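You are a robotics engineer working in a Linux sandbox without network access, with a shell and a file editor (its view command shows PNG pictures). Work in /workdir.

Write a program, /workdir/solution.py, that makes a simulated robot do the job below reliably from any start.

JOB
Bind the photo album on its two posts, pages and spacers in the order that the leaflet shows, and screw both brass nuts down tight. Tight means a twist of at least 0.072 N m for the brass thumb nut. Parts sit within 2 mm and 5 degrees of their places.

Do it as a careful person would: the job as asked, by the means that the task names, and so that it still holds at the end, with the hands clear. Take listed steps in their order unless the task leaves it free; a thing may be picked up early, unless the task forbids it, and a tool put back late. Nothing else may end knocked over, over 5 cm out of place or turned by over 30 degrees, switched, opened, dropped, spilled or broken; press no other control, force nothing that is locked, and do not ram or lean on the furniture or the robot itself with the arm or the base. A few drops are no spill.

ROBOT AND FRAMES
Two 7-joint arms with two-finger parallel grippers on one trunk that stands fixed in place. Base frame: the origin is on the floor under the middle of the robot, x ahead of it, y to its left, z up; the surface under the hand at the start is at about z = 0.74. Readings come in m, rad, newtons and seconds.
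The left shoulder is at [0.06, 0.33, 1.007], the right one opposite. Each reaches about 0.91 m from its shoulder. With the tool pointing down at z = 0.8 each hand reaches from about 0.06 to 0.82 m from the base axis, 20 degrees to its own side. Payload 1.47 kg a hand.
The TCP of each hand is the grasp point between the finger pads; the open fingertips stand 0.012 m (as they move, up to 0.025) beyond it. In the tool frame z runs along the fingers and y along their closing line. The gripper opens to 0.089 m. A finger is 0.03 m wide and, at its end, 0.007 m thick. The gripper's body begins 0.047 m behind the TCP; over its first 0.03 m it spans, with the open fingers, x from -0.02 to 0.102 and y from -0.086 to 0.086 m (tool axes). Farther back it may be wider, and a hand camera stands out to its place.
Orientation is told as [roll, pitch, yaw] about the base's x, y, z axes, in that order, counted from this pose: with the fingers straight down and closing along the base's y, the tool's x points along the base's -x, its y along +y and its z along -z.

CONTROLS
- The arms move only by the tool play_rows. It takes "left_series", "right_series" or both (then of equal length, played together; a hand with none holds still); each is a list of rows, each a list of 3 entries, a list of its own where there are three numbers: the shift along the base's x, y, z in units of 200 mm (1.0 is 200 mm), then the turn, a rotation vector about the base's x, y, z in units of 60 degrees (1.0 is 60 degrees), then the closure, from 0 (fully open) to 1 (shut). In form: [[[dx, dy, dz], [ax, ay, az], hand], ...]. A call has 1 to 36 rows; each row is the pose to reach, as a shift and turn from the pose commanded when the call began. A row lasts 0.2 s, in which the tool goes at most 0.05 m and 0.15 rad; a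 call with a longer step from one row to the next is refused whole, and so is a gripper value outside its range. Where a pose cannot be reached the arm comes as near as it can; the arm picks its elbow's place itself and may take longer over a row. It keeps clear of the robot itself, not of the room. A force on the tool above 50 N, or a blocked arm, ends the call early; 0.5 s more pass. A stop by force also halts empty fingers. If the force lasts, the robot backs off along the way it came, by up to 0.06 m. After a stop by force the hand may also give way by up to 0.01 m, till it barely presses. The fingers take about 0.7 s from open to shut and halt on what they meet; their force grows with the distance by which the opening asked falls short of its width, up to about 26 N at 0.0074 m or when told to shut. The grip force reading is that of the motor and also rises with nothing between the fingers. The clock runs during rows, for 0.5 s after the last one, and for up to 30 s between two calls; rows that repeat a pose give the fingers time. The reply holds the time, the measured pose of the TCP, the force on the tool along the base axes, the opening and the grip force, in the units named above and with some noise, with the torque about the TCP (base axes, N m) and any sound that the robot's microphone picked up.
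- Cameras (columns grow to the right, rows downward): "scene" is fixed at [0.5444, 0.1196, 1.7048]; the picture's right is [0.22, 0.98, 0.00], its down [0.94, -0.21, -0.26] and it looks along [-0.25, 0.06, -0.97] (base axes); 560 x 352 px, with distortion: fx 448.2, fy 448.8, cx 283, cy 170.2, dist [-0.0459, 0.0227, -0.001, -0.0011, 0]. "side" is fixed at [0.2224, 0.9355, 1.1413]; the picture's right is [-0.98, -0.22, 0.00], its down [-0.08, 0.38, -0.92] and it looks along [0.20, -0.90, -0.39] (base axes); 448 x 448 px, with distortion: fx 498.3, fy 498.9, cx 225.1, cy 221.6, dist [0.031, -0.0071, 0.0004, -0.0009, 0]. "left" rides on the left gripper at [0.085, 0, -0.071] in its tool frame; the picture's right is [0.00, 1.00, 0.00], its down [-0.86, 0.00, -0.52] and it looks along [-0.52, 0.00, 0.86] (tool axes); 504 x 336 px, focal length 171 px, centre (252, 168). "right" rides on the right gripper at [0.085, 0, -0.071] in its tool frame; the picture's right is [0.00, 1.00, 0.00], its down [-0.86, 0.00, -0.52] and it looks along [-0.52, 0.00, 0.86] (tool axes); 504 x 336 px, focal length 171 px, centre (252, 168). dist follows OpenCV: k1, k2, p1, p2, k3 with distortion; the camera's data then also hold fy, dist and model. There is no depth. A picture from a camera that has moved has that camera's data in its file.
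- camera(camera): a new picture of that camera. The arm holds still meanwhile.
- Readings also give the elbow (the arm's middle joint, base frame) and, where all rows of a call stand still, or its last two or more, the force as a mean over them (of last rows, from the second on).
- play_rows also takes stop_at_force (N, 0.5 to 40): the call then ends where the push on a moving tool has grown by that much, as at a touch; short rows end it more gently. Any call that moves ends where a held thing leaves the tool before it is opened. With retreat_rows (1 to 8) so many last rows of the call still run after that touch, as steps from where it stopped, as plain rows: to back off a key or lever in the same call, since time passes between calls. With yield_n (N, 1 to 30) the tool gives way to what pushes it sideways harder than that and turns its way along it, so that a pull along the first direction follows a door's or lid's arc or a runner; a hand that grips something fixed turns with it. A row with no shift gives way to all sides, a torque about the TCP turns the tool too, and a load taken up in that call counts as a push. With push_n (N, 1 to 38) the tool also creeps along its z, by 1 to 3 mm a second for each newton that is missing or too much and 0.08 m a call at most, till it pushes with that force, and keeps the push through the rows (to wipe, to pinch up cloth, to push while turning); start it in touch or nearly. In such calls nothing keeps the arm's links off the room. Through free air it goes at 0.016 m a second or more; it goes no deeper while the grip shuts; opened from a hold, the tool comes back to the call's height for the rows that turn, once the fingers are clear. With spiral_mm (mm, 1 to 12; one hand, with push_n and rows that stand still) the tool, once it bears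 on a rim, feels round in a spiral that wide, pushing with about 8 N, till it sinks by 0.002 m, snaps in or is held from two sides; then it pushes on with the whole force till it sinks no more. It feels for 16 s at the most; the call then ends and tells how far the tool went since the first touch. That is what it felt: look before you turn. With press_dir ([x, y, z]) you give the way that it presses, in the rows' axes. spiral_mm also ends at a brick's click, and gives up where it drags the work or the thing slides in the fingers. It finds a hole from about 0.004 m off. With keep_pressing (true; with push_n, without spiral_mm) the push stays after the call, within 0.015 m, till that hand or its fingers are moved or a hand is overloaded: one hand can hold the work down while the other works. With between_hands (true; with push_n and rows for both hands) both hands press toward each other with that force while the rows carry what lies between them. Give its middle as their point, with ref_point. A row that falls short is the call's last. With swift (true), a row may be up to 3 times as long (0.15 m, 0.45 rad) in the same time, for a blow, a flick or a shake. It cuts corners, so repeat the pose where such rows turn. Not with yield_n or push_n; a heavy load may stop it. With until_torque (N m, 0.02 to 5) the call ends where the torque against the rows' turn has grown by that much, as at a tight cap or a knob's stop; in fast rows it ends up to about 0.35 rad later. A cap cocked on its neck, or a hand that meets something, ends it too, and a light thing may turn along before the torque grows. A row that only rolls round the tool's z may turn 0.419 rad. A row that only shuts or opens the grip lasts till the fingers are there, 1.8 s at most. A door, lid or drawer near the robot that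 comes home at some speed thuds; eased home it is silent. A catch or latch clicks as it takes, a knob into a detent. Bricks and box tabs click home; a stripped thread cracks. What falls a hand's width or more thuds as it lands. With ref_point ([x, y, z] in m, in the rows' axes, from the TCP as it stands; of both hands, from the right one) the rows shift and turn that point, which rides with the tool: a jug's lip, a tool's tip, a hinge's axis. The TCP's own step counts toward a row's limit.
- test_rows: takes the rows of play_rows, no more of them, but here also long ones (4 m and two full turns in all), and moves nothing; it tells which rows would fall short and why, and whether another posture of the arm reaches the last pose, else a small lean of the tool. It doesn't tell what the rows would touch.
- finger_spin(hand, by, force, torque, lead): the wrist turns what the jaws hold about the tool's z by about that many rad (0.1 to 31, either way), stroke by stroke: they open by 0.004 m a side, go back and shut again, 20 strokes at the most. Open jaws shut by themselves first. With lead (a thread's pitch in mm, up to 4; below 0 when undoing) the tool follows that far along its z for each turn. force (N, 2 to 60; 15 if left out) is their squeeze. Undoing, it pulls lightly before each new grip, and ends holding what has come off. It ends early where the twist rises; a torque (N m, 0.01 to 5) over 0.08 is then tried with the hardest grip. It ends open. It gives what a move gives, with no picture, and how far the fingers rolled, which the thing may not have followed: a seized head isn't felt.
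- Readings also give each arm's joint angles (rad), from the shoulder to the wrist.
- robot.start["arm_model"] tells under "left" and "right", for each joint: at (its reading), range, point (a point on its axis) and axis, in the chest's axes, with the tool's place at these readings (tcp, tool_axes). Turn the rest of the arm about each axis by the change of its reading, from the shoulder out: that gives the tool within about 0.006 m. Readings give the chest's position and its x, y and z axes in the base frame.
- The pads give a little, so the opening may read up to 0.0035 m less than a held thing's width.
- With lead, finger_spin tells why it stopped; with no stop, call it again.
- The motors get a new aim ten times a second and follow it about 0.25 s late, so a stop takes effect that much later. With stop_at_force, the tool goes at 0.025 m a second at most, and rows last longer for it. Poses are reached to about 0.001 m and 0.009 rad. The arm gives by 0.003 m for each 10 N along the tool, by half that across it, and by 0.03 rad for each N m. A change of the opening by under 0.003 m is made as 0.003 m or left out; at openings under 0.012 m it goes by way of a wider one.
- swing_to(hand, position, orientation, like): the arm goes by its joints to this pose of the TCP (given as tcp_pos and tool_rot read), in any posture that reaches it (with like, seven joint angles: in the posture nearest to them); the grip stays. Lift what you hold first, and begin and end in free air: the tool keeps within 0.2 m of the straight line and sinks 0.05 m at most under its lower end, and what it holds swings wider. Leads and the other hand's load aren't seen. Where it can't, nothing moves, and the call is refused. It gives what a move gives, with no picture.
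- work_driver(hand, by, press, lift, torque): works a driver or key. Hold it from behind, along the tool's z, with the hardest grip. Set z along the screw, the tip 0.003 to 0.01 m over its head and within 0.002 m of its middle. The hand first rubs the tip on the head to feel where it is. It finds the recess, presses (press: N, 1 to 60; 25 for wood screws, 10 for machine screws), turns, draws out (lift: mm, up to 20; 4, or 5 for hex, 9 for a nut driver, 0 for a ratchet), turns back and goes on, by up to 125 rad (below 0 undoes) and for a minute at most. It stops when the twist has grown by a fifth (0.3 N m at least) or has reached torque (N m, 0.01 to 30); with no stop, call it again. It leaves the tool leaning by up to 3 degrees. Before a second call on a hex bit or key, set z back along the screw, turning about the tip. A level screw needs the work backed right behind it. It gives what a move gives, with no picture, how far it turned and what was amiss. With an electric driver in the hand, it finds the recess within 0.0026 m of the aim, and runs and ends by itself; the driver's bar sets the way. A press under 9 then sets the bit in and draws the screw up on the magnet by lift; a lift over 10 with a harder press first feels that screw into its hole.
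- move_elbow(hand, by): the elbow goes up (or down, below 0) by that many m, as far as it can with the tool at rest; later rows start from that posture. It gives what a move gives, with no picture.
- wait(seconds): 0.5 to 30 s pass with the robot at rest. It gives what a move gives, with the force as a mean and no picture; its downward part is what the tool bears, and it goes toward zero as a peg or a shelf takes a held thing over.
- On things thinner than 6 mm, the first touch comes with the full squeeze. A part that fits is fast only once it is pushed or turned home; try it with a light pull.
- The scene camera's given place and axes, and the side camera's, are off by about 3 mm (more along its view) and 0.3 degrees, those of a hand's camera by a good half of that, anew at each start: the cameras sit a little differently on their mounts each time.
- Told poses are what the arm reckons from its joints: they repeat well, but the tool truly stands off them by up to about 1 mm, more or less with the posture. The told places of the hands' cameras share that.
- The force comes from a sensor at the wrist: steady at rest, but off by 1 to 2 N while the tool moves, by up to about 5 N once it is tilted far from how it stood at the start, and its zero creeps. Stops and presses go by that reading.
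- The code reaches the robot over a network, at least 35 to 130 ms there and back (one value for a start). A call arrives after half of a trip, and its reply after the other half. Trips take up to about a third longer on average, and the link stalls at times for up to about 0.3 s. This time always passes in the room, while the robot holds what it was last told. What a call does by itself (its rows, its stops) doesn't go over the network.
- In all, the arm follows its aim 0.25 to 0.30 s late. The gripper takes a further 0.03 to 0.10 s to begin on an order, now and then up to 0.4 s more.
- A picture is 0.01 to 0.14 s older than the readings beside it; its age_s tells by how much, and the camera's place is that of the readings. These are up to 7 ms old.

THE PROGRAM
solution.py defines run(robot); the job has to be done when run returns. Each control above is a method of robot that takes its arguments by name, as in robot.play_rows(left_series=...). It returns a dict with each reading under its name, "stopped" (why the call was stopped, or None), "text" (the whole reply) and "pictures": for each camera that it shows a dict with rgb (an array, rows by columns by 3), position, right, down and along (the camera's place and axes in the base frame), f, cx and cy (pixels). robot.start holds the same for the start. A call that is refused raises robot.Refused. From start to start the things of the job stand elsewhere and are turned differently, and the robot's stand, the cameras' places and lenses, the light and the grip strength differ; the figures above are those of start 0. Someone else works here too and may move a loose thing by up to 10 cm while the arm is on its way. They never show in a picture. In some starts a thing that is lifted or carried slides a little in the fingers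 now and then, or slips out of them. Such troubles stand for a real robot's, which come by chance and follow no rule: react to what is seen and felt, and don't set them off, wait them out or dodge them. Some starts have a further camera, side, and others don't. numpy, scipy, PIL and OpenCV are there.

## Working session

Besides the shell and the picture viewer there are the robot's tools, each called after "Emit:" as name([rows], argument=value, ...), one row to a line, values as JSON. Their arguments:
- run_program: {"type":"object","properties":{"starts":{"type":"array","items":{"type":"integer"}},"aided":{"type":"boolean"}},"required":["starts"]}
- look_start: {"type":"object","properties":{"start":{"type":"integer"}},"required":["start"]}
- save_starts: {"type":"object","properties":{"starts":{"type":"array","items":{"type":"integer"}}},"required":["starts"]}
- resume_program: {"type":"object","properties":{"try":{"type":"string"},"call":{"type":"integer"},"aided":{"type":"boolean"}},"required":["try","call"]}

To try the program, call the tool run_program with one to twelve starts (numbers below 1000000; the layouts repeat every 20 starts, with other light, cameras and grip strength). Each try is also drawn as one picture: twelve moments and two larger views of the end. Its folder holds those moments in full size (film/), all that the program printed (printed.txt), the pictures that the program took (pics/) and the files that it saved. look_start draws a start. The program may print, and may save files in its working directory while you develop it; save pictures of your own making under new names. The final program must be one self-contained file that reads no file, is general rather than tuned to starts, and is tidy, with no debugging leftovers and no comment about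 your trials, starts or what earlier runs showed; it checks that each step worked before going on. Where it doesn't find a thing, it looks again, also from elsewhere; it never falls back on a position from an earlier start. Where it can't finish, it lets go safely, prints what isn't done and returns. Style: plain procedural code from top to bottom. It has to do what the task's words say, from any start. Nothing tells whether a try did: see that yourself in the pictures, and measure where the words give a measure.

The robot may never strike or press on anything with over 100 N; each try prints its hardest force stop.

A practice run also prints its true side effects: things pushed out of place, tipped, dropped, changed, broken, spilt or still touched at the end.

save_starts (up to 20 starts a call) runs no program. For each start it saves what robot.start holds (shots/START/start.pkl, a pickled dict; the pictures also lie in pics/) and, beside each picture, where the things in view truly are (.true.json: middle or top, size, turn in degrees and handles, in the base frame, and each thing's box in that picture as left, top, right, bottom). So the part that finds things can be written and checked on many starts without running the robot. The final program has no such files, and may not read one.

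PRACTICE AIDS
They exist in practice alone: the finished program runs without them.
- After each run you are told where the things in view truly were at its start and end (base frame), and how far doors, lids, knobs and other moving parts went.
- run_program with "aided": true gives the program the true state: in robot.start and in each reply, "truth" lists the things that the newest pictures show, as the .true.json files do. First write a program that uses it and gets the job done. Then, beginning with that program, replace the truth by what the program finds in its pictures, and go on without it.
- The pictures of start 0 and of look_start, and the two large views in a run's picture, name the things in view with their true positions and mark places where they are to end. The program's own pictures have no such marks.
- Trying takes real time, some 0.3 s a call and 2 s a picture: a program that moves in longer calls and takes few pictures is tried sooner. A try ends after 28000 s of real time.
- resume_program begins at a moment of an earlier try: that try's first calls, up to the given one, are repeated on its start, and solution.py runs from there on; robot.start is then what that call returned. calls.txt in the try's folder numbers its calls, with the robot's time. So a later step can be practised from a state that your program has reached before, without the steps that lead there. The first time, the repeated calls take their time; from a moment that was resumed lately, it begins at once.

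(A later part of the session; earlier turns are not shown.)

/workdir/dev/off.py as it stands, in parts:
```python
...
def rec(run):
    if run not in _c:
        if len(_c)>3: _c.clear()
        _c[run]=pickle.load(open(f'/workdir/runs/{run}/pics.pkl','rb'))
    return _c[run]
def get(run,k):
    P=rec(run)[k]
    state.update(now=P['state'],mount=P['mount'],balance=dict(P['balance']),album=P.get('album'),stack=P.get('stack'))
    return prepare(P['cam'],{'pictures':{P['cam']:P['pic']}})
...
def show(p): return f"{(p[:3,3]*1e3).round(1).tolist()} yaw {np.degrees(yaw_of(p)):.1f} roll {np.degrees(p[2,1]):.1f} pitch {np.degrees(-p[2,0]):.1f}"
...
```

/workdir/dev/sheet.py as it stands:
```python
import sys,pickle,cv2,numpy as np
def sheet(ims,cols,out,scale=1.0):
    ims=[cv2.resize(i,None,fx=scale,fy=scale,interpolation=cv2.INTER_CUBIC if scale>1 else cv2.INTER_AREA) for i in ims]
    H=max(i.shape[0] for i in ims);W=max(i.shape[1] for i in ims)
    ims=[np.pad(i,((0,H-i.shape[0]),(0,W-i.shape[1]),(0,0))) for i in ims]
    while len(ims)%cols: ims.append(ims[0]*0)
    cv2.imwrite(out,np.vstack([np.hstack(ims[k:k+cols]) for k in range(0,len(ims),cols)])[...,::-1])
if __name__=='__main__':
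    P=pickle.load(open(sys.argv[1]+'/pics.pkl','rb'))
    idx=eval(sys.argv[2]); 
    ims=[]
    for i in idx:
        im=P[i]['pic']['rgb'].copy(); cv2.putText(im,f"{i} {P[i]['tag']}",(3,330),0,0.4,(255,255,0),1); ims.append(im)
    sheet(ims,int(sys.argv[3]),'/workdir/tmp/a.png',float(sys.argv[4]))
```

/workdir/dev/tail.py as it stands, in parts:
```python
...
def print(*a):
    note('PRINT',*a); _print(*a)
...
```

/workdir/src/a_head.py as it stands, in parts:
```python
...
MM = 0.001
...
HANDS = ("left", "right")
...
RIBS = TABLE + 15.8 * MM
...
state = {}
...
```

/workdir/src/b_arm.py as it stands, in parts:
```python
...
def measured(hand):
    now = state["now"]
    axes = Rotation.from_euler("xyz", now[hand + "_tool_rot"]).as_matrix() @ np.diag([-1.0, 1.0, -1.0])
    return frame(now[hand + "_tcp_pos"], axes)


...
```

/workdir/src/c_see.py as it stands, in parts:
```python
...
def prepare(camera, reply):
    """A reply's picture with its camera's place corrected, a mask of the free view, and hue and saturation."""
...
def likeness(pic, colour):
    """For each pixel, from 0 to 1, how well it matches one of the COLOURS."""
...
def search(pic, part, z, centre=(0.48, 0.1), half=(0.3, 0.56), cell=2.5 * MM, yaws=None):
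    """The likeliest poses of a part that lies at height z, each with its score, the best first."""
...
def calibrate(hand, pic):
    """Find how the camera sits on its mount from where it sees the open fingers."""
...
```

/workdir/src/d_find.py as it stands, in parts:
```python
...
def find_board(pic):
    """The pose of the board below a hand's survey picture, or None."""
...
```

Emit:
run_program(starts=[52,53,54,55,56,57,58,59,60,61,62,63])

```text
start 52: the program ran to its end; ended at 1125 s after 529 calls; force stops 0; side effects: none; picture: runs/043_start52/film.png
truly, at the start (base frame, m): album back middle [0.56, 0.223, 0.76], turned 62.0 degrees; lake page middle [0.603, 0.38, 0.759], turned -90.0 degrees; spacer strip middle [0.625, 0.076, 0.757], turned -87.0 degrees; poppies page middle [0.467, 0.49, 0.759], turned -90.0 degrees; spacer strip middle [0.57, 0.073, 0.757], turned -87.0 degrees; sunset page middle [0.603, 0.49, 0.759], turned -90.0 degrees; spacer strip middle [0.515, 0.07, 0.757], turned -87.0 degrees; daisies page middle [0.467, 0.38, 0.759], turned -90.0 degrees; album cover middle [0.586, -0.041, 0.756], turned -87.0 degrees; brass thumb nut middle [0.576, -0.107, 0.754], turned 64.0 degrees; brass thumb nut middle [0.463, 0.021, 0.754], turned 135.0 degrees; cardboard base middle [0.538, -0.196, 0.745], turned 93.0 degrees; album cover board middle [0.538, 0.011, 0.748], turned -87.0 degrees; album page board middle [0.54, 0.435, 0.748], turned -90.0 degrees
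truly, at the end (base frame, m): album back middle [0.439, 0.241, 0.76], turned -140.0 degrees; lake page middle [0.435, 0.244, 0.749], turned -140.0 degrees; spacer strip middle [0.469, 0.205, 0.761], turned -140.0 degrees; poppies page middle [0.435, 0.244, 0.754], turned -140.0 degrees; spacer strip middle [0.469, 0.204, 0.755], turned -140.0 degrees; sunset page middle [0.435, 0.244, 0.76], turned -140.0 degrees; spacer strip middle [0.469, 0.204, 0.75], turned -140.0 degrees; daisies page middle [0.436, 0.245, 0.765], turned -141.0 degrees; album cover middle [0.439, 0.241, 0.768], turned -141.0 degrees; brass thumb nut middle [0.483, 0.216, 0.778], turned -69.0 degrees; brass thumb nut middle [0.455, 0.193, 0.778], turned 44.0 degrees; album page board middle [0.54, 0.436, 0.748], turned -90.0 degrees; cardboard base middle [0.538, -0.196, 0.745], turned 93.0 degrees; album cover board middle [0.538, 0.011, 0.748], turned -87.0 degrees
The cover: stopped in row 5 (left hand): the held thing left the tool; the commanded pose is now the measured one.
The cover: the fingers came down on something.
The cover: the fingers missed what they were to take.
The cover: the fingers missed what they were to take.
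The album is bound and both nuts are tight.

start 53: the program ran to its end; ended at 497 s after 389 calls; force stops 0; side effects: none; picture: runs/043_start53/film.png
truly, at the start (base frame, m): album back middle [0.413, 0.068, 0.76], turned -91.0 degrees; lake page middle [0.553, 0.23, 0.759], turned -90.0 degrees; spacer strip middle [0.58, -0.075, 0.757], turned -90.0 degrees; poppies page middle [0.417, 0.34, 0.759], turned -90.0 degrees; spacer strip middle [0.525, -0.075, 0.757], turned -90.0 degrees; sunset page middle [0.553, 0.34, 0.759], turned -90.0 degrees; spacer strip middle [0.47, -0.075, 0.757], turned -90.0 degrees; daisies page middle [0.417, 0.23, 0.759], turned -90.0 degrees; album cover middle [0.535, -0.19, 0.756], turned -90.0 degrees; brass thumb nut middle [0.353, -0.032, 0.754], turned -152.0 degrees; brass thumb nut middle [0.36, -0.166, 0.754], turned -66.0 degrees; album cover board middle [0.49, -0.135, 0.748], turned -90.0 degrees; album page board middle [0.49, 0.285, 0.748], turned -90.0 degrees; cardboard base middle [0.491, -0.344, 0.745], turned 85.0 degrees; photo album leaflet middle [0.777, 0.153, 0.873], turned -85.0 degrees
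truly, at the end (base frame, m): album back middle [0.401, 0.108, 0.76], turned -110.0 degrees; lake page middle [0.396, 0.11, 0.749], turned -109.0 degrees; spacer strip middle [0.58, -0.075, 0.757], turned -90.0 degrees; poppies page middle [0.417, 0.341, 0.759], turned -90.0 degrees; spacer strip middle [0.446, 0.092, 0.75], turned -110.0 degrees; sunset page middle [0.553, 0.34, 0.759], turned -90.0 degrees; spacer strip middle [0.47, -0.075, 0.757], turned -90.0 degrees; daisies page middle [0.417, 0.23, 0.759], turned -90.0 degrees; album cover middle [0.535, -0.19, 0.756], turned -90.0 degrees; brass thumb nut middle [0.353, -0.032, 0.754], turned -152.0 degrees; brass thumb nut middle [0.36, -0.166, 0.754], turned -66.0 degrees; cardboard base middle [0.491, -0.344, 0.745], turned 85.0 degrees; album cover board middle [0.49, -0.135, 0.748], turned -90.0 degrees; album page board middle [0.49, 0.285, 0.748], turned -90.0 degrees
The red: it has slid in the fingers.
The red: it has slid in the fingers.
The red: it has slid in the fingers.
The red: it has slid in the fingers.
The red: it has slid in the fingers.
The red: it has slid in the fingers.
The red: it has slid in the fingers.
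The red: it has slid in the fingers.
Could not thread on the red page: it could not be threaded on the posts.
Not done: thread on the red page; thread on the spacer; thread on the orange page; thread on the spacer; thread on the green page; thread on the cover; screw on the first nut; screw on the second nut; tighten the first nut; tighten the second nut.

start 54: the program ran to its end; ended at 962 s after 446 calls; force stops 0; side effects: none; picture: runs/043_start54/film.png
truly, at the start (base frame, m): album back middle [0.423, 0.039, 0.76], turned 114.0 degrees; lake page middle [0.503, 0.18, 0.759], turned -90.0 degrees; spacer strip middle [0.53, -0.125, 0.757], turned -90.0 degrees; poppies page middle [0.367, 0.29, 0.759], turned -90.0 degrees; spacer strip middle [0.475, -0.125, 0.757], turned -90.0 degrees; sunset page middle [0.503, 0.29, 0.759], turned -90.0 degrees; spacer strip middle [0.42, -0.125, 0.757], turned -90.0 degrees; daisies page middle [0.367, 0.18, 0.759], turned -90.0 degrees; album cover middle [0.485, -0.24, 0.756], turned -90.0 degrees; brass thumb nut middle [0.29, -0.208, 0.746], turned -121.0 degrees; brass thumb nut middle [0.293, -0.297, 0.746], turned 26.0 degrees; cardboard base middle [0.454, -0.4, 0.745], turned 89.0 degrees; album cover board middle [0.44, -0.185, 0.748], turned -90.0 degrees; album page board middle [0.44, 0.235, 0.748], turned -90.0 degrees; photo album leaflet middle [0.767, 0.028, 0.873], turned -106.0 degrees
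truly, at the end (base frame, m): album back middle [0.36, 0.053, 0.76], turned -118.0 degrees; lake page middle [0.355, 0.054, 0.749], turned -118.0 degrees; spacer strip middle [0.401, 0.031, 0.761], turned -118.0 degrees; poppies page middle [0.355, 0.056, 0.754], turned -118.0 degrees; spacer strip middle [0.401, 0.031, 0.75], turned -118.0 degrees; sunset page middle [0.355, 0.055, 0.76], turned -118.0 degrees; spacer strip middle [0.401, 0.031, 0.755], turned -118.0 degrees; daisies page middle [0.355, 0.056, 0.765], turned -118.0 degrees; album cover middle [0.36, 0.053, 0.768], turned -118.0 degrees; brass thumb nut middle [0.41, 0.046, 0.778], turned -176.0 degrees; brass thumb nut middle [0.393, 0.015, 0.778], turned -45.0 degrees; cardboard base middle [0.454, -0.4, 0.745], turned 89.0 degrees; album cover board middle [0.44, -0.185, 0.748], turned -90.0 degrees; album page board middle [0.44, 0.235, 0.748], turned -90.0 degrees
The album is bound and both nuts are tight.

start 55: the program ran to its end; ended at 938 s after 441 calls; force stops 0; side effects: none; picture: runs/043_start55/film.png
truly, at the start (base frame, m): album back middle [0.367, 0.122, 0.76], turned 105.0 degrees; lake page middle [0.503, 0.28, 0.759], turned -90.0 degrees; spacer strip middle [0.53, -0.025, 0.757], turned -90.0 degrees; poppies page middle [0.367, 0.39, 0.759], turned -90.0 degrees; spacer strip middle [0.475, -0.025, 0.757], turned -90.0 degrees; sunset page middle [0.503, 0.39, 0.759], turned -90.0 degrees; spacer strip middle [0.42, -0.025, 0.757], turned -90.0 degrees; daisies page middle [0.367, 0.28, 0.759], turned -90.0 degrees; album cover middle [0.485, -0.14, 0.756], turned -90.0 degrees; brass thumb nut middle [0.461, -0.192, 0.754], turned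 126.0 degrees; brass thumb nut middle [0.326, -0.029, 0.754], turned -95.0 degrees; cardboard base middle [0.457, -0.292, 0.745], turned 96.0 degrees; album cover board middle [0.44, -0.085, 0.748], turned -90.0 degrees; album page board middle [0.44, 0.335, 0.748], turned -90.0 degrees
truly, at the end (base frame, m): album back middle [0.362, 0.153, 0.76], turned -113.0 degrees; lake page middle [0.358, 0.155, 0.749], turned -112.0 degrees; spacer strip middle [0.406, 0.136, 0.761], turned -112.0 degrees; poppies page middle [0.358, 0.155, 0.754], turned -113.0 degrees; spacer strip middle [0.406, 0.136, 0.75], turned -111.0 degrees; sunset page middle [0.357, 0.155, 0.76], turned -112.0 degrees; spacer strip middle [0.406, 0.136, 0.755], turned -113.0 degrees; daisies page middle [0.358, 0.156, 0.765], turned -113.0 degrees; album cover middle [0.363, 0.154, 0.768], turned -112.0 degrees; brass thumb nut middle [0.399, 0.119, 0.778], turned 73.0 degrees; brass thumb nut middle [0.413, 0.152, 0.778], turned -148.0 degrees; cardboard base middle [0.457, -0.292, 0.745], turned 96.0 degrees; album page board middle [0.44, 0.335, 0.748], turned -90.0 degrees; album cover board middle [0.44, -0.085, 0.748], turned -90.0 degrees
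The album is bound and both nuts are tight.

start 56: the program ran to its end; ended at 1071 s after 527 calls; force stops 0; side effects: none; picture: runs/043_start56/film.png
truly, at the start (base frame, m): album back middle [0.475, 0.123, 0.76], turned -98.0 degrees; lake page middle [0.553, 0.28, 0.759], turned -90.0 degrees; spacer strip middle [0.58, -0.025, 0.757], turned -90.0 degrees; poppies page middle [0.417, 0.39, 0.759], turned -90.0 degrees; spacer strip middle [0.525, -0.025, 0.757], turned -90.0 degrees; sunset page middle [0.553, 0.39, 0.759], turned -90.0 degrees; spacer strip middle [0.47, -0.025, 0.757], turned -90.0 degrees; daisies page middle [0.417, 0.28, 0.759], turned -90.0 degrees; album cover middle [0.535, -0.14, 0.756], turned -90.0 degrees; brass thumb nut middle [0.327, -0.137, 0.746], turned 146.0 degrees; brass thumb nut middle [0.405, -0.168, 0.754], turned 60.0 degrees; album cover board middle [0.49, -0.085, 0.748], turned -90.0 degrees; cardboard base middle [0.515, -0.296, 0.745], turned 83.0 degrees; album page board middle [0.49, 0.335, 0.748], turned -90.0 degrees; photo album leaflet middle [0.776, 0.051, 0.873], turned -86.0 degrees
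truly, at the end (base frame, m): album back middle [0.405, 0.156, 0.76], turned -112.0 degrees; lake page middle [0.4, 0.157, 0.749], turned -111.0 degrees; spacer strip middle [0.449, 0.139, 0.75], turned -111.0 degrees; poppies page middle [0.4, 0.158, 0.754], turned -113.0 degrees; spacer strip middle [0.448, 0.139, 0.761], turned -112.0 degrees; sunset page middle [0.4, 0.158, 0.76], turned -112.0 degrees; spacer strip middle [0.448, 0.138, 0.755], turned -113.0 degrees; daisies page middle [0.401, 0.158, 0.765], turned -112.0 degrees; album cover middle [0.405, 0.157, 0.768], turned -112.0 degrees; brass thumb nut middle [0.442, 0.122, 0.778], turned 36.0 degrees; brass thumb nut middle [0.455, 0.155, 0.778], turned 11.0 degrees; cardboard base middle [0.515, -0.296, 0.745], turned 83.0 degrees; album page board middle [0.49, 0.335, 0.748], turned -90.0 degrees; album cover board middle [0.49, -0.085, 0.748], turned -90.0 degrees
The green: stopped in row 7 (left hand): the held thing left the tool; the commanded pose is now the measured one.
A nut: stopped in row 13 (right hand): the held thing left the tool; the commanded pose is now the measured one.
A nut: stopped in row 6 (right hand): the held thing left the tool; the commanded pose is now the measured one.
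The album is bound and both nuts are tight.

start 57: the program ran to its end; ended at 1112 s after 557 calls; force stops 0; side effects: none; picture: runs/043_start57/film.png
truly, at the start (base frame, m): album back middle [0.341, 0.025, 0.76], turned 18.0 degrees; lake page middle [0.453, 0.18, 0.759], turned -90.0 degrees; spacer strip middle [0.48, -0.125, 0.757], turned -90.0 degrees; poppies page middle [0.317, 0.29, 0.759], turned -90.0 degrees; spacer strip middle [0.425, -0.125, 0.757], turned -90.0 degrees; sunset page middle [0.453, 0.29, 0.759], turned -90.0 degrees; spacer strip middle [0.37, -0.125, 0.757], turned -90.0 degrees; daisies page middle [0.317, 0.18, 0.759], turned -90.0 degrees; album cover middle [0.435, -0.24, 0.756], turned -90.0 degrees; brass thumb nut middle [0.426, -0.175, 0.754], turned -164.0 degrees; brass thumb nut middle [0.42, -0.32, 0.746], turned 138.0 degrees; photo album leaflet middle [0.716, -0.04, 0.873], turned -90.0 degrees; cardboard base middle [0.438, -0.394, 0.745], turned 90.0 degrees; album cover board middle [0.39, -0.185, 0.748], turned -90.0 degrees; album page board middle [0.39, 0.235, 0.748], turned -90.0 degrees
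truly, at the end (base frame, m): album back middle [0.313, 0.056, 0.76], turned -115.0 degrees; lake page middle [0.309, 0.058, 0.749], turned -115.0 degrees; spacer strip middle [0.356, 0.037, 0.755], turned -115.0 degrees; poppies page middle [0.309, 0.058, 0.754], turned -115.0 degrees; spacer strip middle [0.356, 0.036, 0.761], turned -115.0 degrees; sunset page middle [0.308, 0.058, 0.76], turned -115.0 degrees; spacer strip middle [0.356, 0.036, 0.75], turned -115.0 degrees; daisies page middle [0.309, 0.059, 0.765], turned -116.0 degrees; album cover middle [0.313, 0.057, 0.768], turned -115.0 degrees; brass thumb nut middle [0.348, 0.019, 0.778], turned 148.0 degrees; brass thumb nut middle [0.364, 0.052, 0.778], turned -170.0 degrees; cardboard base middle [0.438, -0.394, 0.745], turned 90.0 degrees; album cover board middle [0.39, -0.185, 0.748], turned -90.0 degrees; album page board middle [0.39, 0.235, 0.748], turned -90.0 degrees; photo album leaflet middle [0.716, -0.04, 0.873], turned -90.0 degrees
The blue: stopped in row 5 (left hand): the held thing left the tool; the commanded pose is now the measured one.
The blue: it has slid in the fingers.
The album is bound and both nuts are tight.

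start 58: the program ran to its end; ended at 904 s after 393 calls; force stops 0; side effects: none; picture: runs/043_start58/film.png
truly, at the start (base frame, m): album back middle [0.418, 0.17, 0.76], turned 56.0 degrees; lake page middle [0.553, 0.33, 0.759], turned -90.0 degrees; spacer strip middle [0.591, 0.018, 0.757], turned -92.0 degrees; poppies page middle [0.417, 0.44, 0.759], turned -90.0 degrees; spacer strip middle [0.536, 0.019, 0.757], turned -92.0 degrees; sunset page middle [0.553, 0.44, 0.759], turned -90.0 degrees; spacer strip middle [0.481, 0.021, 0.757], turned -92.0 degrees; daisies page middle [0.417, 0.33, 0.759], turned -90.0 degrees; album cover middle [0.542, -0.096, 0.756], turned -92.0 degrees; brass thumb nut middle [0.438, 0.043, 0.754], turned -11.0 degrees; brass thumb nut middle [0.364, 0.086, 0.754], turned 27.0 degrees; album cover board middle [0.499, -0.04, 0.748], turned -92.0 degrees; album page board middle [0.49, 0.385, 0.748], turned -90.0 degrees; cardboard base middle [0.478, -0.246, 0.745], turned 88.0 degrees; photo album leaflet middle [0.806, 0.206, 0.873], turned -82.0 degrees
truly, at the end (base frame, m): album back middle [0.405, 0.205, 0.76], turned -114.0 degrees; lake page middle [0.4, 0.207, 0.749], turned -114.0 degrees; spacer strip middle [0.447, 0.186, 0.755], turned -114.0 degrees; poppies page middle [0.4, 0.207, 0.754], turned -114.0 degrees; spacer strip middle [0.447, 0.186, 0.75], turned -114.0 degrees; sunset page middle [0.4, 0.207, 0.76], turned -114.0 degrees; spacer strip middle [0.447, 0.187, 0.761], turned -114.0 degrees; daisies page middle [0.401, 0.208, 0.765], turned -115.0 degrees; album cover middle [0.405, 0.206, 0.768], turned -115.0 degrees; brass thumb nut middle [0.44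, 0.169, 0.778], turned -16.0 degrees; brass thumb nut middle [0.455, 0.202, 0.778], turned -23.0 degrees; cardboard base middle [0.478, -0.246, 0.745], turned 88.0 degrees; album page board middle [0.49, 0.386, 0.748], turned -90.0 degrees; album cover board middle [0.499, -0.04, 0.748], turned -92.0 degrees
The album is bound and both nuts are tight.

start 59: the program ran to its end; ended at 990 s after 477 calls; force stops 0; side effects: none; picture: runs/043_start59/film.png
truly, at the start (base frame, m): album back middle [0.438, 0.122, 0.76], turned -19.0 degrees; lake page middle [0.453, 0.28, 0.759], turned -90.0 degrees; spacer strip middle [0.48, -0.025, 0.757], turned -90.0 degrees; poppies page middle [0.317, 0.39, 0.759], turned -90.0 degrees; spacer strip middle [0.425, -0.025, 0.757], turned -90.0 degrees; sunset page middle [0.453, 0.39, 0.759], turned -90.0 degrees; spacer strip middle [0.37, -0.025, 0.757], turned -90.0 degrees; daisies page middle [0.317, 0.28, 0.759], turned -90.0 degrees; album cover middle [0.435, -0.14, 0.756], turned -90.0 degrees; brass thumb nut middle [0.349, -0.151, 0.754], turned 134.0 degrees; brass thumb nut middle [0.292, -0.232, 0.746], turned 34.0 degrees; photo album leaflet middle [0.672, 0.159, 0.873], turned -87.0 degrees; album page board middle [0.39, 0.335, 0.748], turned -90.0 degrees; cardboard base middle [0.373, -0.298, 0.745], turned 91.0 degrees; album cover board middle [0.39, -0.085, 0.748], turned -90.0 degrees
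truly, at the end (base frame, m): album back middle [0.31, 0.151, 0.76], turned -118.0 degrees; lake page middle [0.305, 0.152, 0.749], turned -118.0 degrees; spacer strip middle [0.351, 0.129, 0.761], turned -118.0 degrees; poppies page middle [0.305, 0.152, 0.754], turned -117.0 degrees; spacer strip middle [0.351, 0.128, 0.755], turned -117.0 degrees; sunset page middle [0.305, 0.154, 0.76], turned -118.0 degrees; spacer strip middle [0.351, 0.129, 0.75], turned -118.0 degrees; daisies page middle [0.305, 0.153, 0.765], turned -118.0 degrees; album cover middle [0.31, 0.152, 0.768], turned -118.0 degrees; brass thumb nut middle [0.36, 0.145, 0.778], turned 79.0 degrees; brass thumb nut middle [0.343, 0.113, 0.778], turned 132.0 degrees; cardboard base middle [0.373, -0.298, 0.745], turned 91.0 degrees; album page board middle [0.39, 0.335, 0.748], turned -90.0 degrees; album cover board middle [0.39, -0.085, 0.748], turned -90.0 degrees; photo album leaflet middle [0.672, 0.159, 0.873], turned -87.0 degrees
The album is bound and both nuts are tight.

start 60: the program ran to its end; ended at 1166 s after 595 calls; force stops 0; side effects: none; picture: runs/043_start60/film.png
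truly, at the start (base frame, m): album back middle [0.398, 0.178, 0.76], turned 65.0 degrees; lake page middle [0.453, 0.33, 0.759], turned -90.0 degrees; spacer strip middle [0.48, 0.025, 0.757], turned -90.0 degrees; poppies page middle [0.317, 0.44, 0.759], turned -90.0 degrees; spacer strip middle [0.425, 0.025, 0.757], turned -90.0 degrees; sunset page middle [0.453, 0.44, 0.759], turned -90.0 degrees; spacer strip middle [0.37, 0.025, 0.757], turned -90.0 degrees; daisies page middle [0.317, 0.33, 0.759], turned -90.0 degrees; album cover middle [0.435, -0.09, 0.756], turned -90.0 degrees; brass thumb nut middle [0.304, -0.053, 0.754], turned -146.0 degrees; brass thumb nut middle [0.484, 0.099, 0.746], turned -150.0 degrees; album page board middle [0.39, 0.385, 0.748], turned -90.0 degrees; album cover board middle [0.39, -0.035, 0.748], turned -90.0 degrees; photo album leaflet middle [0.675, 0.189, 0.873], turned -97.0 degrees; cardboard base middle [0.411, -0.249, 0.745], turned 81.0 degrees
truly, at the end (base frame, m): album back middle [0.301, 0.202, 0.76], turned -115.0 degrees; lake page middle [0.297, 0.203, 0.749], turned -115.0 degrees; spacer strip middle [0.344, 0.182, 0.755], turned -114.0 degrees; poppies page middle [0.296, 0.203, 0.754], turned -115.0 degrees; spacer strip middle [0.344, 0.182, 0.75], turned -115.0 degrees; sunset page middle [0.296, 0.202, 0.76], turned -113.0 degrees; spacer strip middle [0.344, 0.182, 0.761], turned -113.0 degrees; daisies page middle [0.297, 0.204, 0.765], turned -115.0 degrees; album cover middle [0.301, 0.202, 0.768], turned -115.0 degrees; brass thumb nut middle [0.351, 0.198, 0.778], turned 159.0 degrees; brass thumb nut middle [0.336, 0.166, 0.778], turned 149.0 degrees; cardboard base middle [0.411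, -0.249, 0.745], turned 81.0 degrees; album page board middle [0.39, 0.386, 0.748], turned -90.0 degrees; album cover board middle [0.39, -0.035, 0.748], turned -90.0 degrees; photo album leaflet middle [0.675, 0.189, 0.873], turned -97.0 degrees
The blue: stopped in row 7 (left hand): the held thing left the tool; the commanded pose is now the measured one.
The green: it has slid in the fingers.
A nut: stopped in row 5 (right hand): the held thing left the tool; the commanded pose is now the measured one.
The album is bound and both nuts are tight.

start 61: the program ran to its end; ended at 860 s after 391 calls; force stops 0; side effects: none; picture: runs/043_start61/film.png
truly, at the start (base frame, m): album back middle [0.465, 0.07, 0.76], turned 167.0 degrees; lake page middle [0.503, 0.23, 0.759], turned -90.0 degrees; spacer strip middle [0.535, -0.077, 0.757], turned -90.0 degrees; poppies page middle [0.367, 0.34, 0.759], turned -90.0 degrees; spacer strip middle [0.48, -0.077, 0.757], turned -90.0 degrees; sunset page middle [0.503, 0.34, 0.759], turned -90.0 degrees; spacer strip middle [0.425, -0.077, 0.757], turned -90.0 degrees; daisies page middle [0.367, 0.23, 0.759], turned -90.0 degrees; album cover middle [0.491, -0.192, 0.756], turned -90.0 degrees; brass thumb nut middle [0.337, -0.159, 0.754], turned 176.0 degrees; brass thumb nut middle [0.372, -0.239, 0.754], turned 34.0 degrees; cardboard base middle [0.426, -0.345, 0.745], turned 91.0 degrees; album page board middle [0.44, 0.285, 0.748], turned -90.0 degrees; album cover board middle [0.446, -0.137, 0.748], turned -90.0 degrees; photo album leaflet middle [0.744, 0.009, 0.873], turned -99.0 degrees
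truly, at the end (base frame, m): album back middle [0.364, 0.106, 0.76], turned -114.0 degrees; lake page middle [0.359, 0.107, 0.749], turned -114.0 degrees; spacer strip middle [0.407, 0.086, 0.75], turned -114.0 degrees; poppies page middle [0.36, 0.108, 0.754], turned -114.0 degrees; spacer strip middle [0.407, 0.086, 0.755], turned -114.0 degrees; sunset page middle [0.36, 0.108, 0.76], turned -114.0 degrees; spacer strip middle [0.407, 0.086, 0.761], turned -114.0 degrees; daisies page middle [0.36, 0.108, 0.765], turned -114.0 degrees; album cover middle [0.364, 0.106, 0.768], turned -114.0 degrees; brass thumb nut middle [0.415, 0.103, 0.778], turned 119.0 degrees; brass thumb nut middle [0.4, 0.07, 0.778], turned -21.0 degrees; cardboard base middle [0.426, -0.345, 0.745], turned 91.0 degrees; album cover board middle [0.446, -0.137, 0.748], turned -90.0 degrees; album page board middle [0.44, 0.286, 0.748], turned -90.0 degrees
The album is bound and both nuts are tight.

start 62: the program ran to its end; ended at 1019 s after 462 calls; force stops 0; side effects: none; picture: runs/043_start62/film.png
truly, at the start (base frame, m): album back middle [0.516, 0.128, 0.76], turned 28.0 degrees; lake page middle [0.553, 0.28, 0.759], turned -90.0 degrees; spacer strip middle [0.58, -0.025, 0.757], turned -90.0 degrees; poppies page middle [0.417, 0.39, 0.759], turned -90.0 degrees; spacer strip middle [0.525, -0.025, 0.757], turned -90.0 degrees; sunset page middle [0.553, 0.39, 0.759], turned -90.0 degrees; spacer strip middle [0.47, -0.025, 0.757], turned -90.0 degrees; daisies page middle [0.417, 0.28, 0.759], turned -90.0 degrees; album cover middle [0.535, -0.14, 0.756], turned -90.0 degrees; brass thumb nut middle [0.621, 0.036, 0.754], turned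 -89.0 degrees; brass thumb nut middle [0.328, -0.087, 0.746], turned 35.0 degrees; cardboard base middle [0.457, -0.292, 0.745], turned 95.0 degrees; album cover board middle [0.49, -0.085, 0.748], turned -90.0 degrees; album page board middle [0.49, 0.335, 0.748], turned -90.0 degrees; photo album leaflet middle [0.817, 0.067, 0.873], turned -106.0 degrees
truly, at the end (base frame, m): album back middle [0.412, 0.153, 0.76], turned -112.0 degrees; lake page middle [0.408, 0.155, 0.749], turned -112.0 degrees; spacer strip middle [0.456, 0.135, 0.755], turned -112.0 degrees; poppies page middle [0.408, 0.154, 0.754], turned -112.0 degrees; spacer strip middle [0.456, 0.136, 0.761], turned -112.0 degrees; sunset page middle [0.408, 0.155, 0.76], turned -112.0 degrees; spacer strip middle [0.456, 0.136, 0.75], turned -112.0 degrees; daisies page middle [0.408, 0.156, 0.765], turned -113.0 degrees; album cover middle [0.413, 0.154, 0.768], turned -113.0 degrees; brass thumb nut middle [0.463, 0.152, 0.778], turned -6.0 degrees; brass thumb nut middle [0.449, 0.119, 0.778], turned -166.0 degrees; cardboard base middle [0.457, -0.292, 0.745], turned 95.0 degrees; album page board middle [0.49, 0.335, 0.748], turned -90.0 degrees; album cover board middle [0.49, -0.085, 0.748], turned -90.0 degrees
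The album is bound and both nuts are tight.

start 63: the program ran to its end; ended at 888 s after 417 calls; force stops 0; side effects: none; picture: runs/043_start63/film.png
truly, at the start (base frame, m): album back middle [0.415, 0.168, 0.76], turned -61.0 degrees; lake page middle [0.453, 0.33, 0.759], turned -90.0 degrees; spacer strip middle [0.494, 0.028, 0.757], turned -88.0 degrees; poppies page middle [0.317, 0.44, 0.759], turned -90.0 degrees; spacer strip middle [0.439, 0.025, 0.757], turned -88.0 degrees; sunset page middle [0.453, 0.44, 0.759], turned -90.0 degrees; spacer strip middle [0.384, 0.023, 0.757], turned -88.0 degrees; daisies page middle [0.317, 0.33, 0.759], turned -90.0 degrees; album cover middle [0.454, -0.089, 0.756], turned -88.0 degrees; brass thumb nut middle [0.299, -0.132, 0.754], turned -87.0 degrees; brass thumb nut middle [0.346, -0.123, 0.754], turned 176.0 degrees; cardboard base middle [0.39, -0.239, 0.745], turned 90.0 degrees; album cover board middle [0.407, -0.036, 0.748], turned -88.0 degrees; album page board middle [0.39, 0.385, 0.748], turned -90.0 degrees; photo album leaflet middle [0.713, 0.217, 0.873], turned -87.0 degrees
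truly, at the end (base frame, m): album back middle [0.311, 0.208, 0.76], turned -109.0 degrees; lake page middle [0.306, 0.209, 0.749], turned -109.0 degrees; spacer strip middle [0.355, 0.192, 0.761], turned -108.0 degrees; poppies page middle [0.306, 0.209, 0.754], turned -109.0 degrees; spacer strip middle [0.355, 0.193, 0.75], turned -109.0 degrees; sunset page middle [0.306, 0.209, 0.76], turned -108.0 degrees; spacer strip middle [0.355, 0.192, 0.755], turned -109.0 degrees; daisies page middle [0.306, 0.21, 0.765], turned -109.0 degrees; album cover middle [0.311, 0.208, 0.768], turned -109.0 degrees; brass thumb nut middle [0.361, 0.209, 0.778], turned -135.0 degrees; brass thumb nut middle [0.349, 0.175, 0.778], turned 148.0 degrees; cardboard base middle [0.39, -0.239, 0.745], turned 90.0 degrees; album page board middle [0.39, 0.385, 0.748], turned -90.0 degrees; album cover board middle [0.407, -0.036, 0.748], turned -88.0 degrees; photo album leaflet middle [0.713, 0.217, 0.873], turned -87.0 degrees
The album is bound and both nuts are tight.
```

```bash
cd /workdir; ls runs/043_start53 runs/043_start53/pics | head -80 | tr '\n' ' '; echo; grep -n camera runs/043_start53/calls.txt | sed -n '20,45p' | cut -c1-120; cat runs/043_start53/pics/$(ls runs/043_start53/pics | grep json | sed -n 30p) | head -c 900
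```

```text
runs/043_start53: calls.txt film film.png pics printed.txt solution.py  runs/043_start53/pics: 000_left.json 000_left.png 000_right.json 000_right.png 000_scene.json 000_scene.png 000_side.json 000_side.png 007_left.json 007_left.png 008_right.json 008_right.png 009_scene.json 009_scene.png 015_left.json 015_left.png 016_right.json 016_right.png 017_scene.json 017_scene.png 023_left.json 023_left.png 024_right.json 024_right.png 025_scene.json 025_scene.png 031_left.json 031_left.png 032_right.json 032_right.png 033_scene.json 033_scene.png 039_left.json 039_left.png 040_right.json 040_right.png 041_scene.json 041_scene.png 046_left.json 046_left.png 048_left.json 048_left.png 064_left.json 064_left.png 066_left.json 066_left.png 071_left.json 071_left.png 073_left.json 073_left.png 081_left.json 081_left.png 084_left.json 084_left.png 087_left.json 087_left.png 089_left.json 089_left.png 100_left.json 100_left.png 103_left.json 103_left.png 109_right.json 109_right.png 111_right.json 111_right.png 118_right.json 118_right.png 122_right.json 122_right.png 124_right.json 
60:60 67.8 s camera
62:62 69.4 s camera
68:68 77.3 s camera
71:71 80.5 s camera
73:73 83.5 s camera
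75:75 85.0 s camera
84:84 100.8 s camera
86:86 102.1 s camera
91:91 109.8 s camera
93:93 111.2 s camera
99:99 119.8 s camera
102:102 122.9 s camera
104:104 125.6 s camera
106:106 126.9 s camera
112:112 139.1 s camera
114:114 140.4 s camera
119:119 153.1 s camera
121:121 154.7 s camera
127:127 163.4 s camera
130:130 166.8 s camera
139:139 181.5 s camera
141:141 182.8 s camera
143:143 184.2 s camera
145:145 185.5 s camera
147:147 186.8 s camera
149:149 188.2 s camera
{"position": [0.5165, 0.0666, 0.9008], "right": [-0.3413, -0.9399, -0.0018], "down": [-0.8057, 0.2917, 0.5155], "along": [-0.4841, 0.1774, -0.8568], "f": 170.7, "cx": 252.0, "cy": 168.0, "age_s": 0.023}
```

```bash
cd /workdir && ls runs/043_start53/pics | grep png | sed -n '35,50p' | tr '\n' ' '; for d in runs/043_start*; do echo -n "$(basename $d | cut -c10-): $(ls $d/pics | grep -c 'scene.png') "; done; python3 - <<'EOF'
import cv2,glob,numpy as np
d='/workdir/runs/043_start53/pics/'
fs=sorted(glob.glob(d+'*.png'))
sel=[d+'007_left.png',d+'008_right.png']+fs[37:41]
print(sel)
ims=[cv2.imread(f) for f in sel]
cv2.imwrite('/workdir/tmp/a.png',np.vstack([np.hstack(ims[i:i+2]) for i in (0,2,4)]))
EOF
```

```text
122_right.png 124_right.png 126_right.png 133_right.png 135_right.png 142_left.png 144_left.png 151_left.png 154_left.png 165_left.png 167_left.png 169_left.png 171_left.png 173_left.png 175_left.png 180_left.png 52: 3 53: 6 54: 3 55: 3 56: 3 57: 3 58: 3 59: 3 60: 4 61: 3 62: 3 63: 4 ['/workdir/runs/043_start53/pics/007_left.png', '/workdir/runs/043_start53/pics/008_right.png', '/workdir/runs/043_start53/pics/133_right.png', '/workdir/runs/043_start53/pics/135_right.png', '/workdir/runs/043_start53/pics/142_left.png', '/workdir/runs/043_start53/pics/144_left.png']
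```

View /workdir/tmp/a.png

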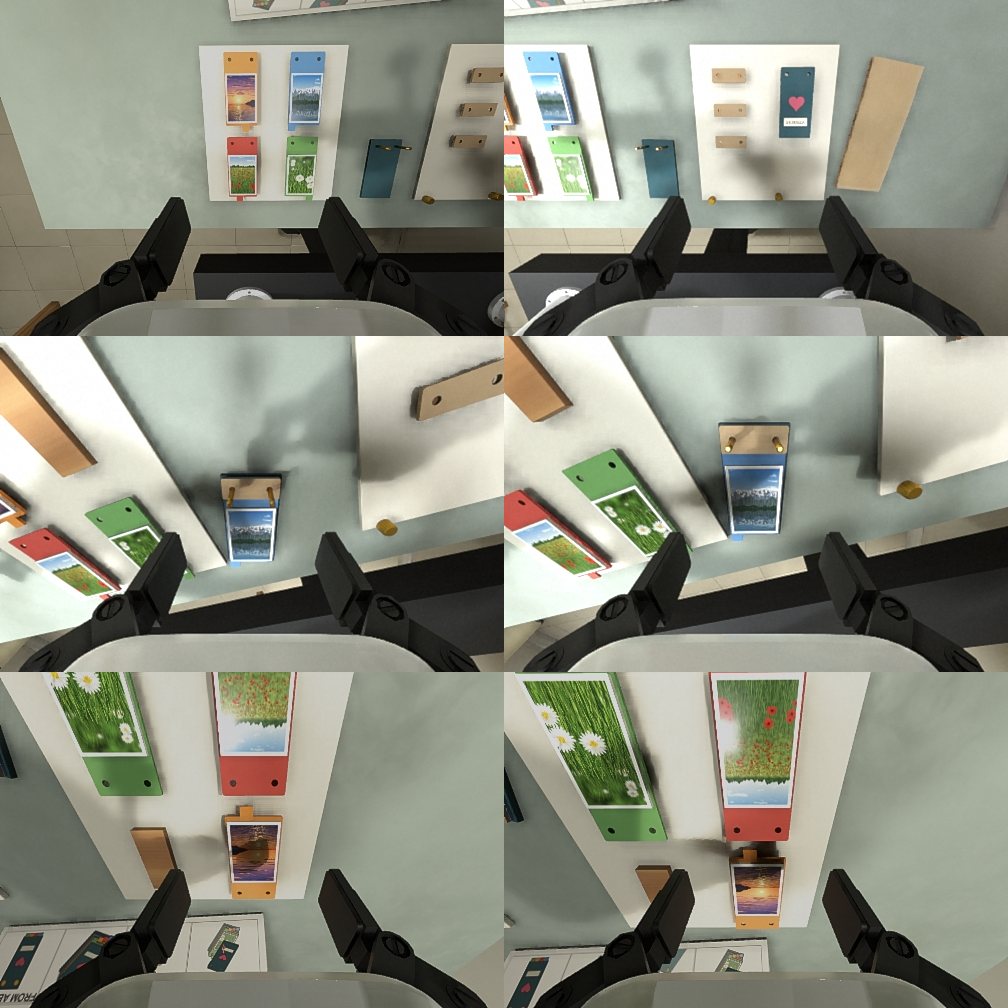

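```bash
cd /workdir && cat >> dev/off.py <<'EOF'
import json
def load(run,name,gap=88.9):
    """a picture of a run without recorder; set state['mount'] and state['balance'] through begin()"""
    d=f'/workdir/runs/{run}/pics/{name}'; cam=name.split('_')[1]
    pic={k:(np.array(v) if isinstance(v,list) else v) for k,v in json.load(open(d+'.json')).items()}
    pic['rgb']=cv2.cvtColor(cv2.imread(d+'.png'),cv2.COLOR_BGR2RGB)
    if cam in HANDS:
        c,s=np.cos(0.5411),np.sin(0.5411)
        x=-c*pic['down']-s*pic['along']; z=-s*pic['down']+c*pic['along']
        R=Rotation.from_matrix(np.stack([x,pic['right'],z],1)).as_matrix()
        state.setdefault('now',{}).update({cam+'_tcp_pos':pic['position']-R@[0.085,0,-0.071],cam+'_width':gap*MM,
            cam+'_tool_rot':Rotation.from_matrix(R@np.diag([-1.,1,-1])).as_euler('xyz')})
    return prepare(cam,{'pictures':{cam:pic}})
def begin(run):
    state.update(mount={},balance={},now={},stack=[],posts={1:'bare',-1:'bare'})
    for h in HANDS: calibrate(h,load(run,'000_'+h))
EOF
cat > tmp/t3.py <<'EOF'
exec(open('/workdir/dev/off.py').read())
run='043_start53'; begin(run)
print(state['mount'],state['balance'], np.round(measured('left'),3))
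note=print; _show=show
ims=[]
for n in ('007_left','008_right','015_left','016_right','023_left','024_right','031_left','032_right','039_left','040_right'):
    p=load(run,n); b=find_board(p); print(n,None if b is None else show(b))
    if n in('007_left','008_right'): ims.append(np.uint8(255*np.dstack([likeness(p,'cream'),likeness(p,'red'),likeness(p,'plain')])))
state['survey']=[load(run,n) for n in ('039_left','040_right','041_scene')]
for p in state['survey']: print(p['camera'],[(round(s,2),show(q)) for s,q in search(p,'red',RIBS)])
p=load(run,'142_left'); print([(round(s,2),show(q)) for s,q in search(p,'red',RIBS,(0.469,0.34),(0.13,0.13),2*MM)])
for p in (state['survey'][0],p): ims.append(np.uint8(255*np.dstack([likeness(p,'red'),likeness(p,'orange'),likeness(p,'plain')])))
for n in ('000_left','000_right'): ims.append(load(run,n)['rgb'])
cv2.imwrite('/workdir/tmp/a.png',cv2.cvtColor(np.vstack([np.hstack(ims[i:i+2]) for i in (0,2,4)]),cv2.COLOR_RGB2BGR))
EOF
python3 tmp/t3.py
```

```text
{'left': array([-0., -0.,  0.]), 'right': array([-0.,  0.,  0.])} {'left': array([0.99, 1.01, 1.01]), 'right': array([1.03, 1.01, 0.96])} [[-1.   -0.    0.    0.46]
 [-0.    1.   -0.    0.09]
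 [-0.   -0.   -1.    1.01]
 [ 0.    0.    0.    1.  ]]
007_left [489.7, 286.0, 748.0] yaw 0.2 roll 0.0 pitch 0.0
008_right None
015_left [490.1, 286.3, 748.0] yaw 0.3 roll -0.0 pitch -0.0
016_right None
023_left [489.9, 286.2, 748.0] yaw 0.1 roll 0.0 pitch -0.0
024_right None
031_left [490.7, 286.5, 748.0] yaw 0.1 roll 0.0 pitch -0.0
032_right None
039_left [479.3, 285.8, 748.0] yaw 0.1 roll -0.0 pitch 0.0
040_right [473.2, -135.3, 748.0] yaw 0.2 roll -0.0 pitch 0.0
left [(0.76, '[460.0, 340.0, 755.8] yaw -180.0 roll 0.0 pitch -0.0')]
right []
scene []
[(0.85, '[459.0, 340.0, 755.8] yaw -180.0 roll 0.0 pitch -0.0'), (0.43, '[481.0, 340.0, 755.8] yaw -0.0 roll 0.0 pitch -0.0'), (0.36, '[455.0, 362.0, 755.8] yaw 165.0 roll 0.0 pitch -0.0')]
```

View /workdir/tmp/a.png

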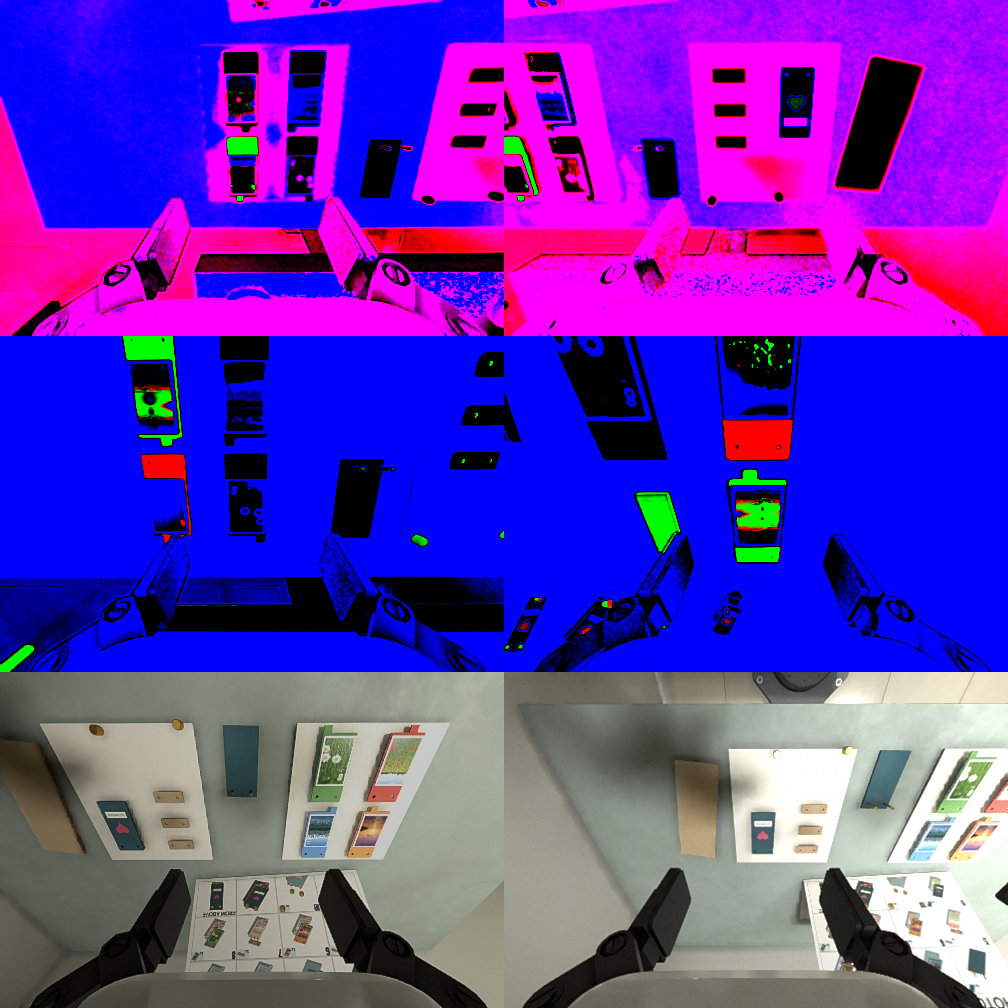

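```bash
cd /workdir && grep -n '"cream"' src/*.py | cut -c1-120; cat > tmp/mkdata.py <<'EOF'
# collect survey pictures (with the true boards) and close views of flat parts from all recorded runs
exec(open('/workdir/dev/off.py').read())
S=[];C=[];seen=set()
for d in sorted(glob.glob('/workdir/runs/0*_start*'),reverse=True):
    r=os.path.basename(d); n=int(r.split('start')[1])
    if not os.path.exists(d+'/pics.pkl') or int(r[:3])<24: continue
    R=rec(r)
    if not R or not R[0]['state'].get('truth'): continue
    for k,P in enumerate(R):
        if P['cam']=='scene' or not P['state'].get('truth'): continue
        if 'survey<find_boards' in P['tag'] and (n,k) not in seen: seen.add((n,k)); S.append((r,k,P))
        if 'centre_on' in P['tag']: C.append((r,k,P))
pickle.dump(S,open('/workdir/tmp/S.pkl','wb')); pickle.dump(C,open('/workdir/tmp/C.pkl','wb'))
print(len(S),len(C),len({r.split('start')[1] for r,_,_ in S}))
EOF
python3 tmp/mkdata.py; df -h /workdir | tail -1
```

```text
src/a_head.py:53:    "cream": (50, 38, -1.0, 0.30),
src/c_see.py:79:        overexposed = np.clip((value - 0.86) / 0.06, 0, 1) * (saturation < high) * (colour == "cream")
src/d_find.py:49:        ("cream", *sorted((side * (x + near), side * (x + far))), -y, y, weight),
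src/d_find.py:50:        ("cream", -x, x, *sorted((side * (y + near), side * (y + far))), weight))]
88 941 44
/dev/vda        252G  7.4G   74G  10% /
```

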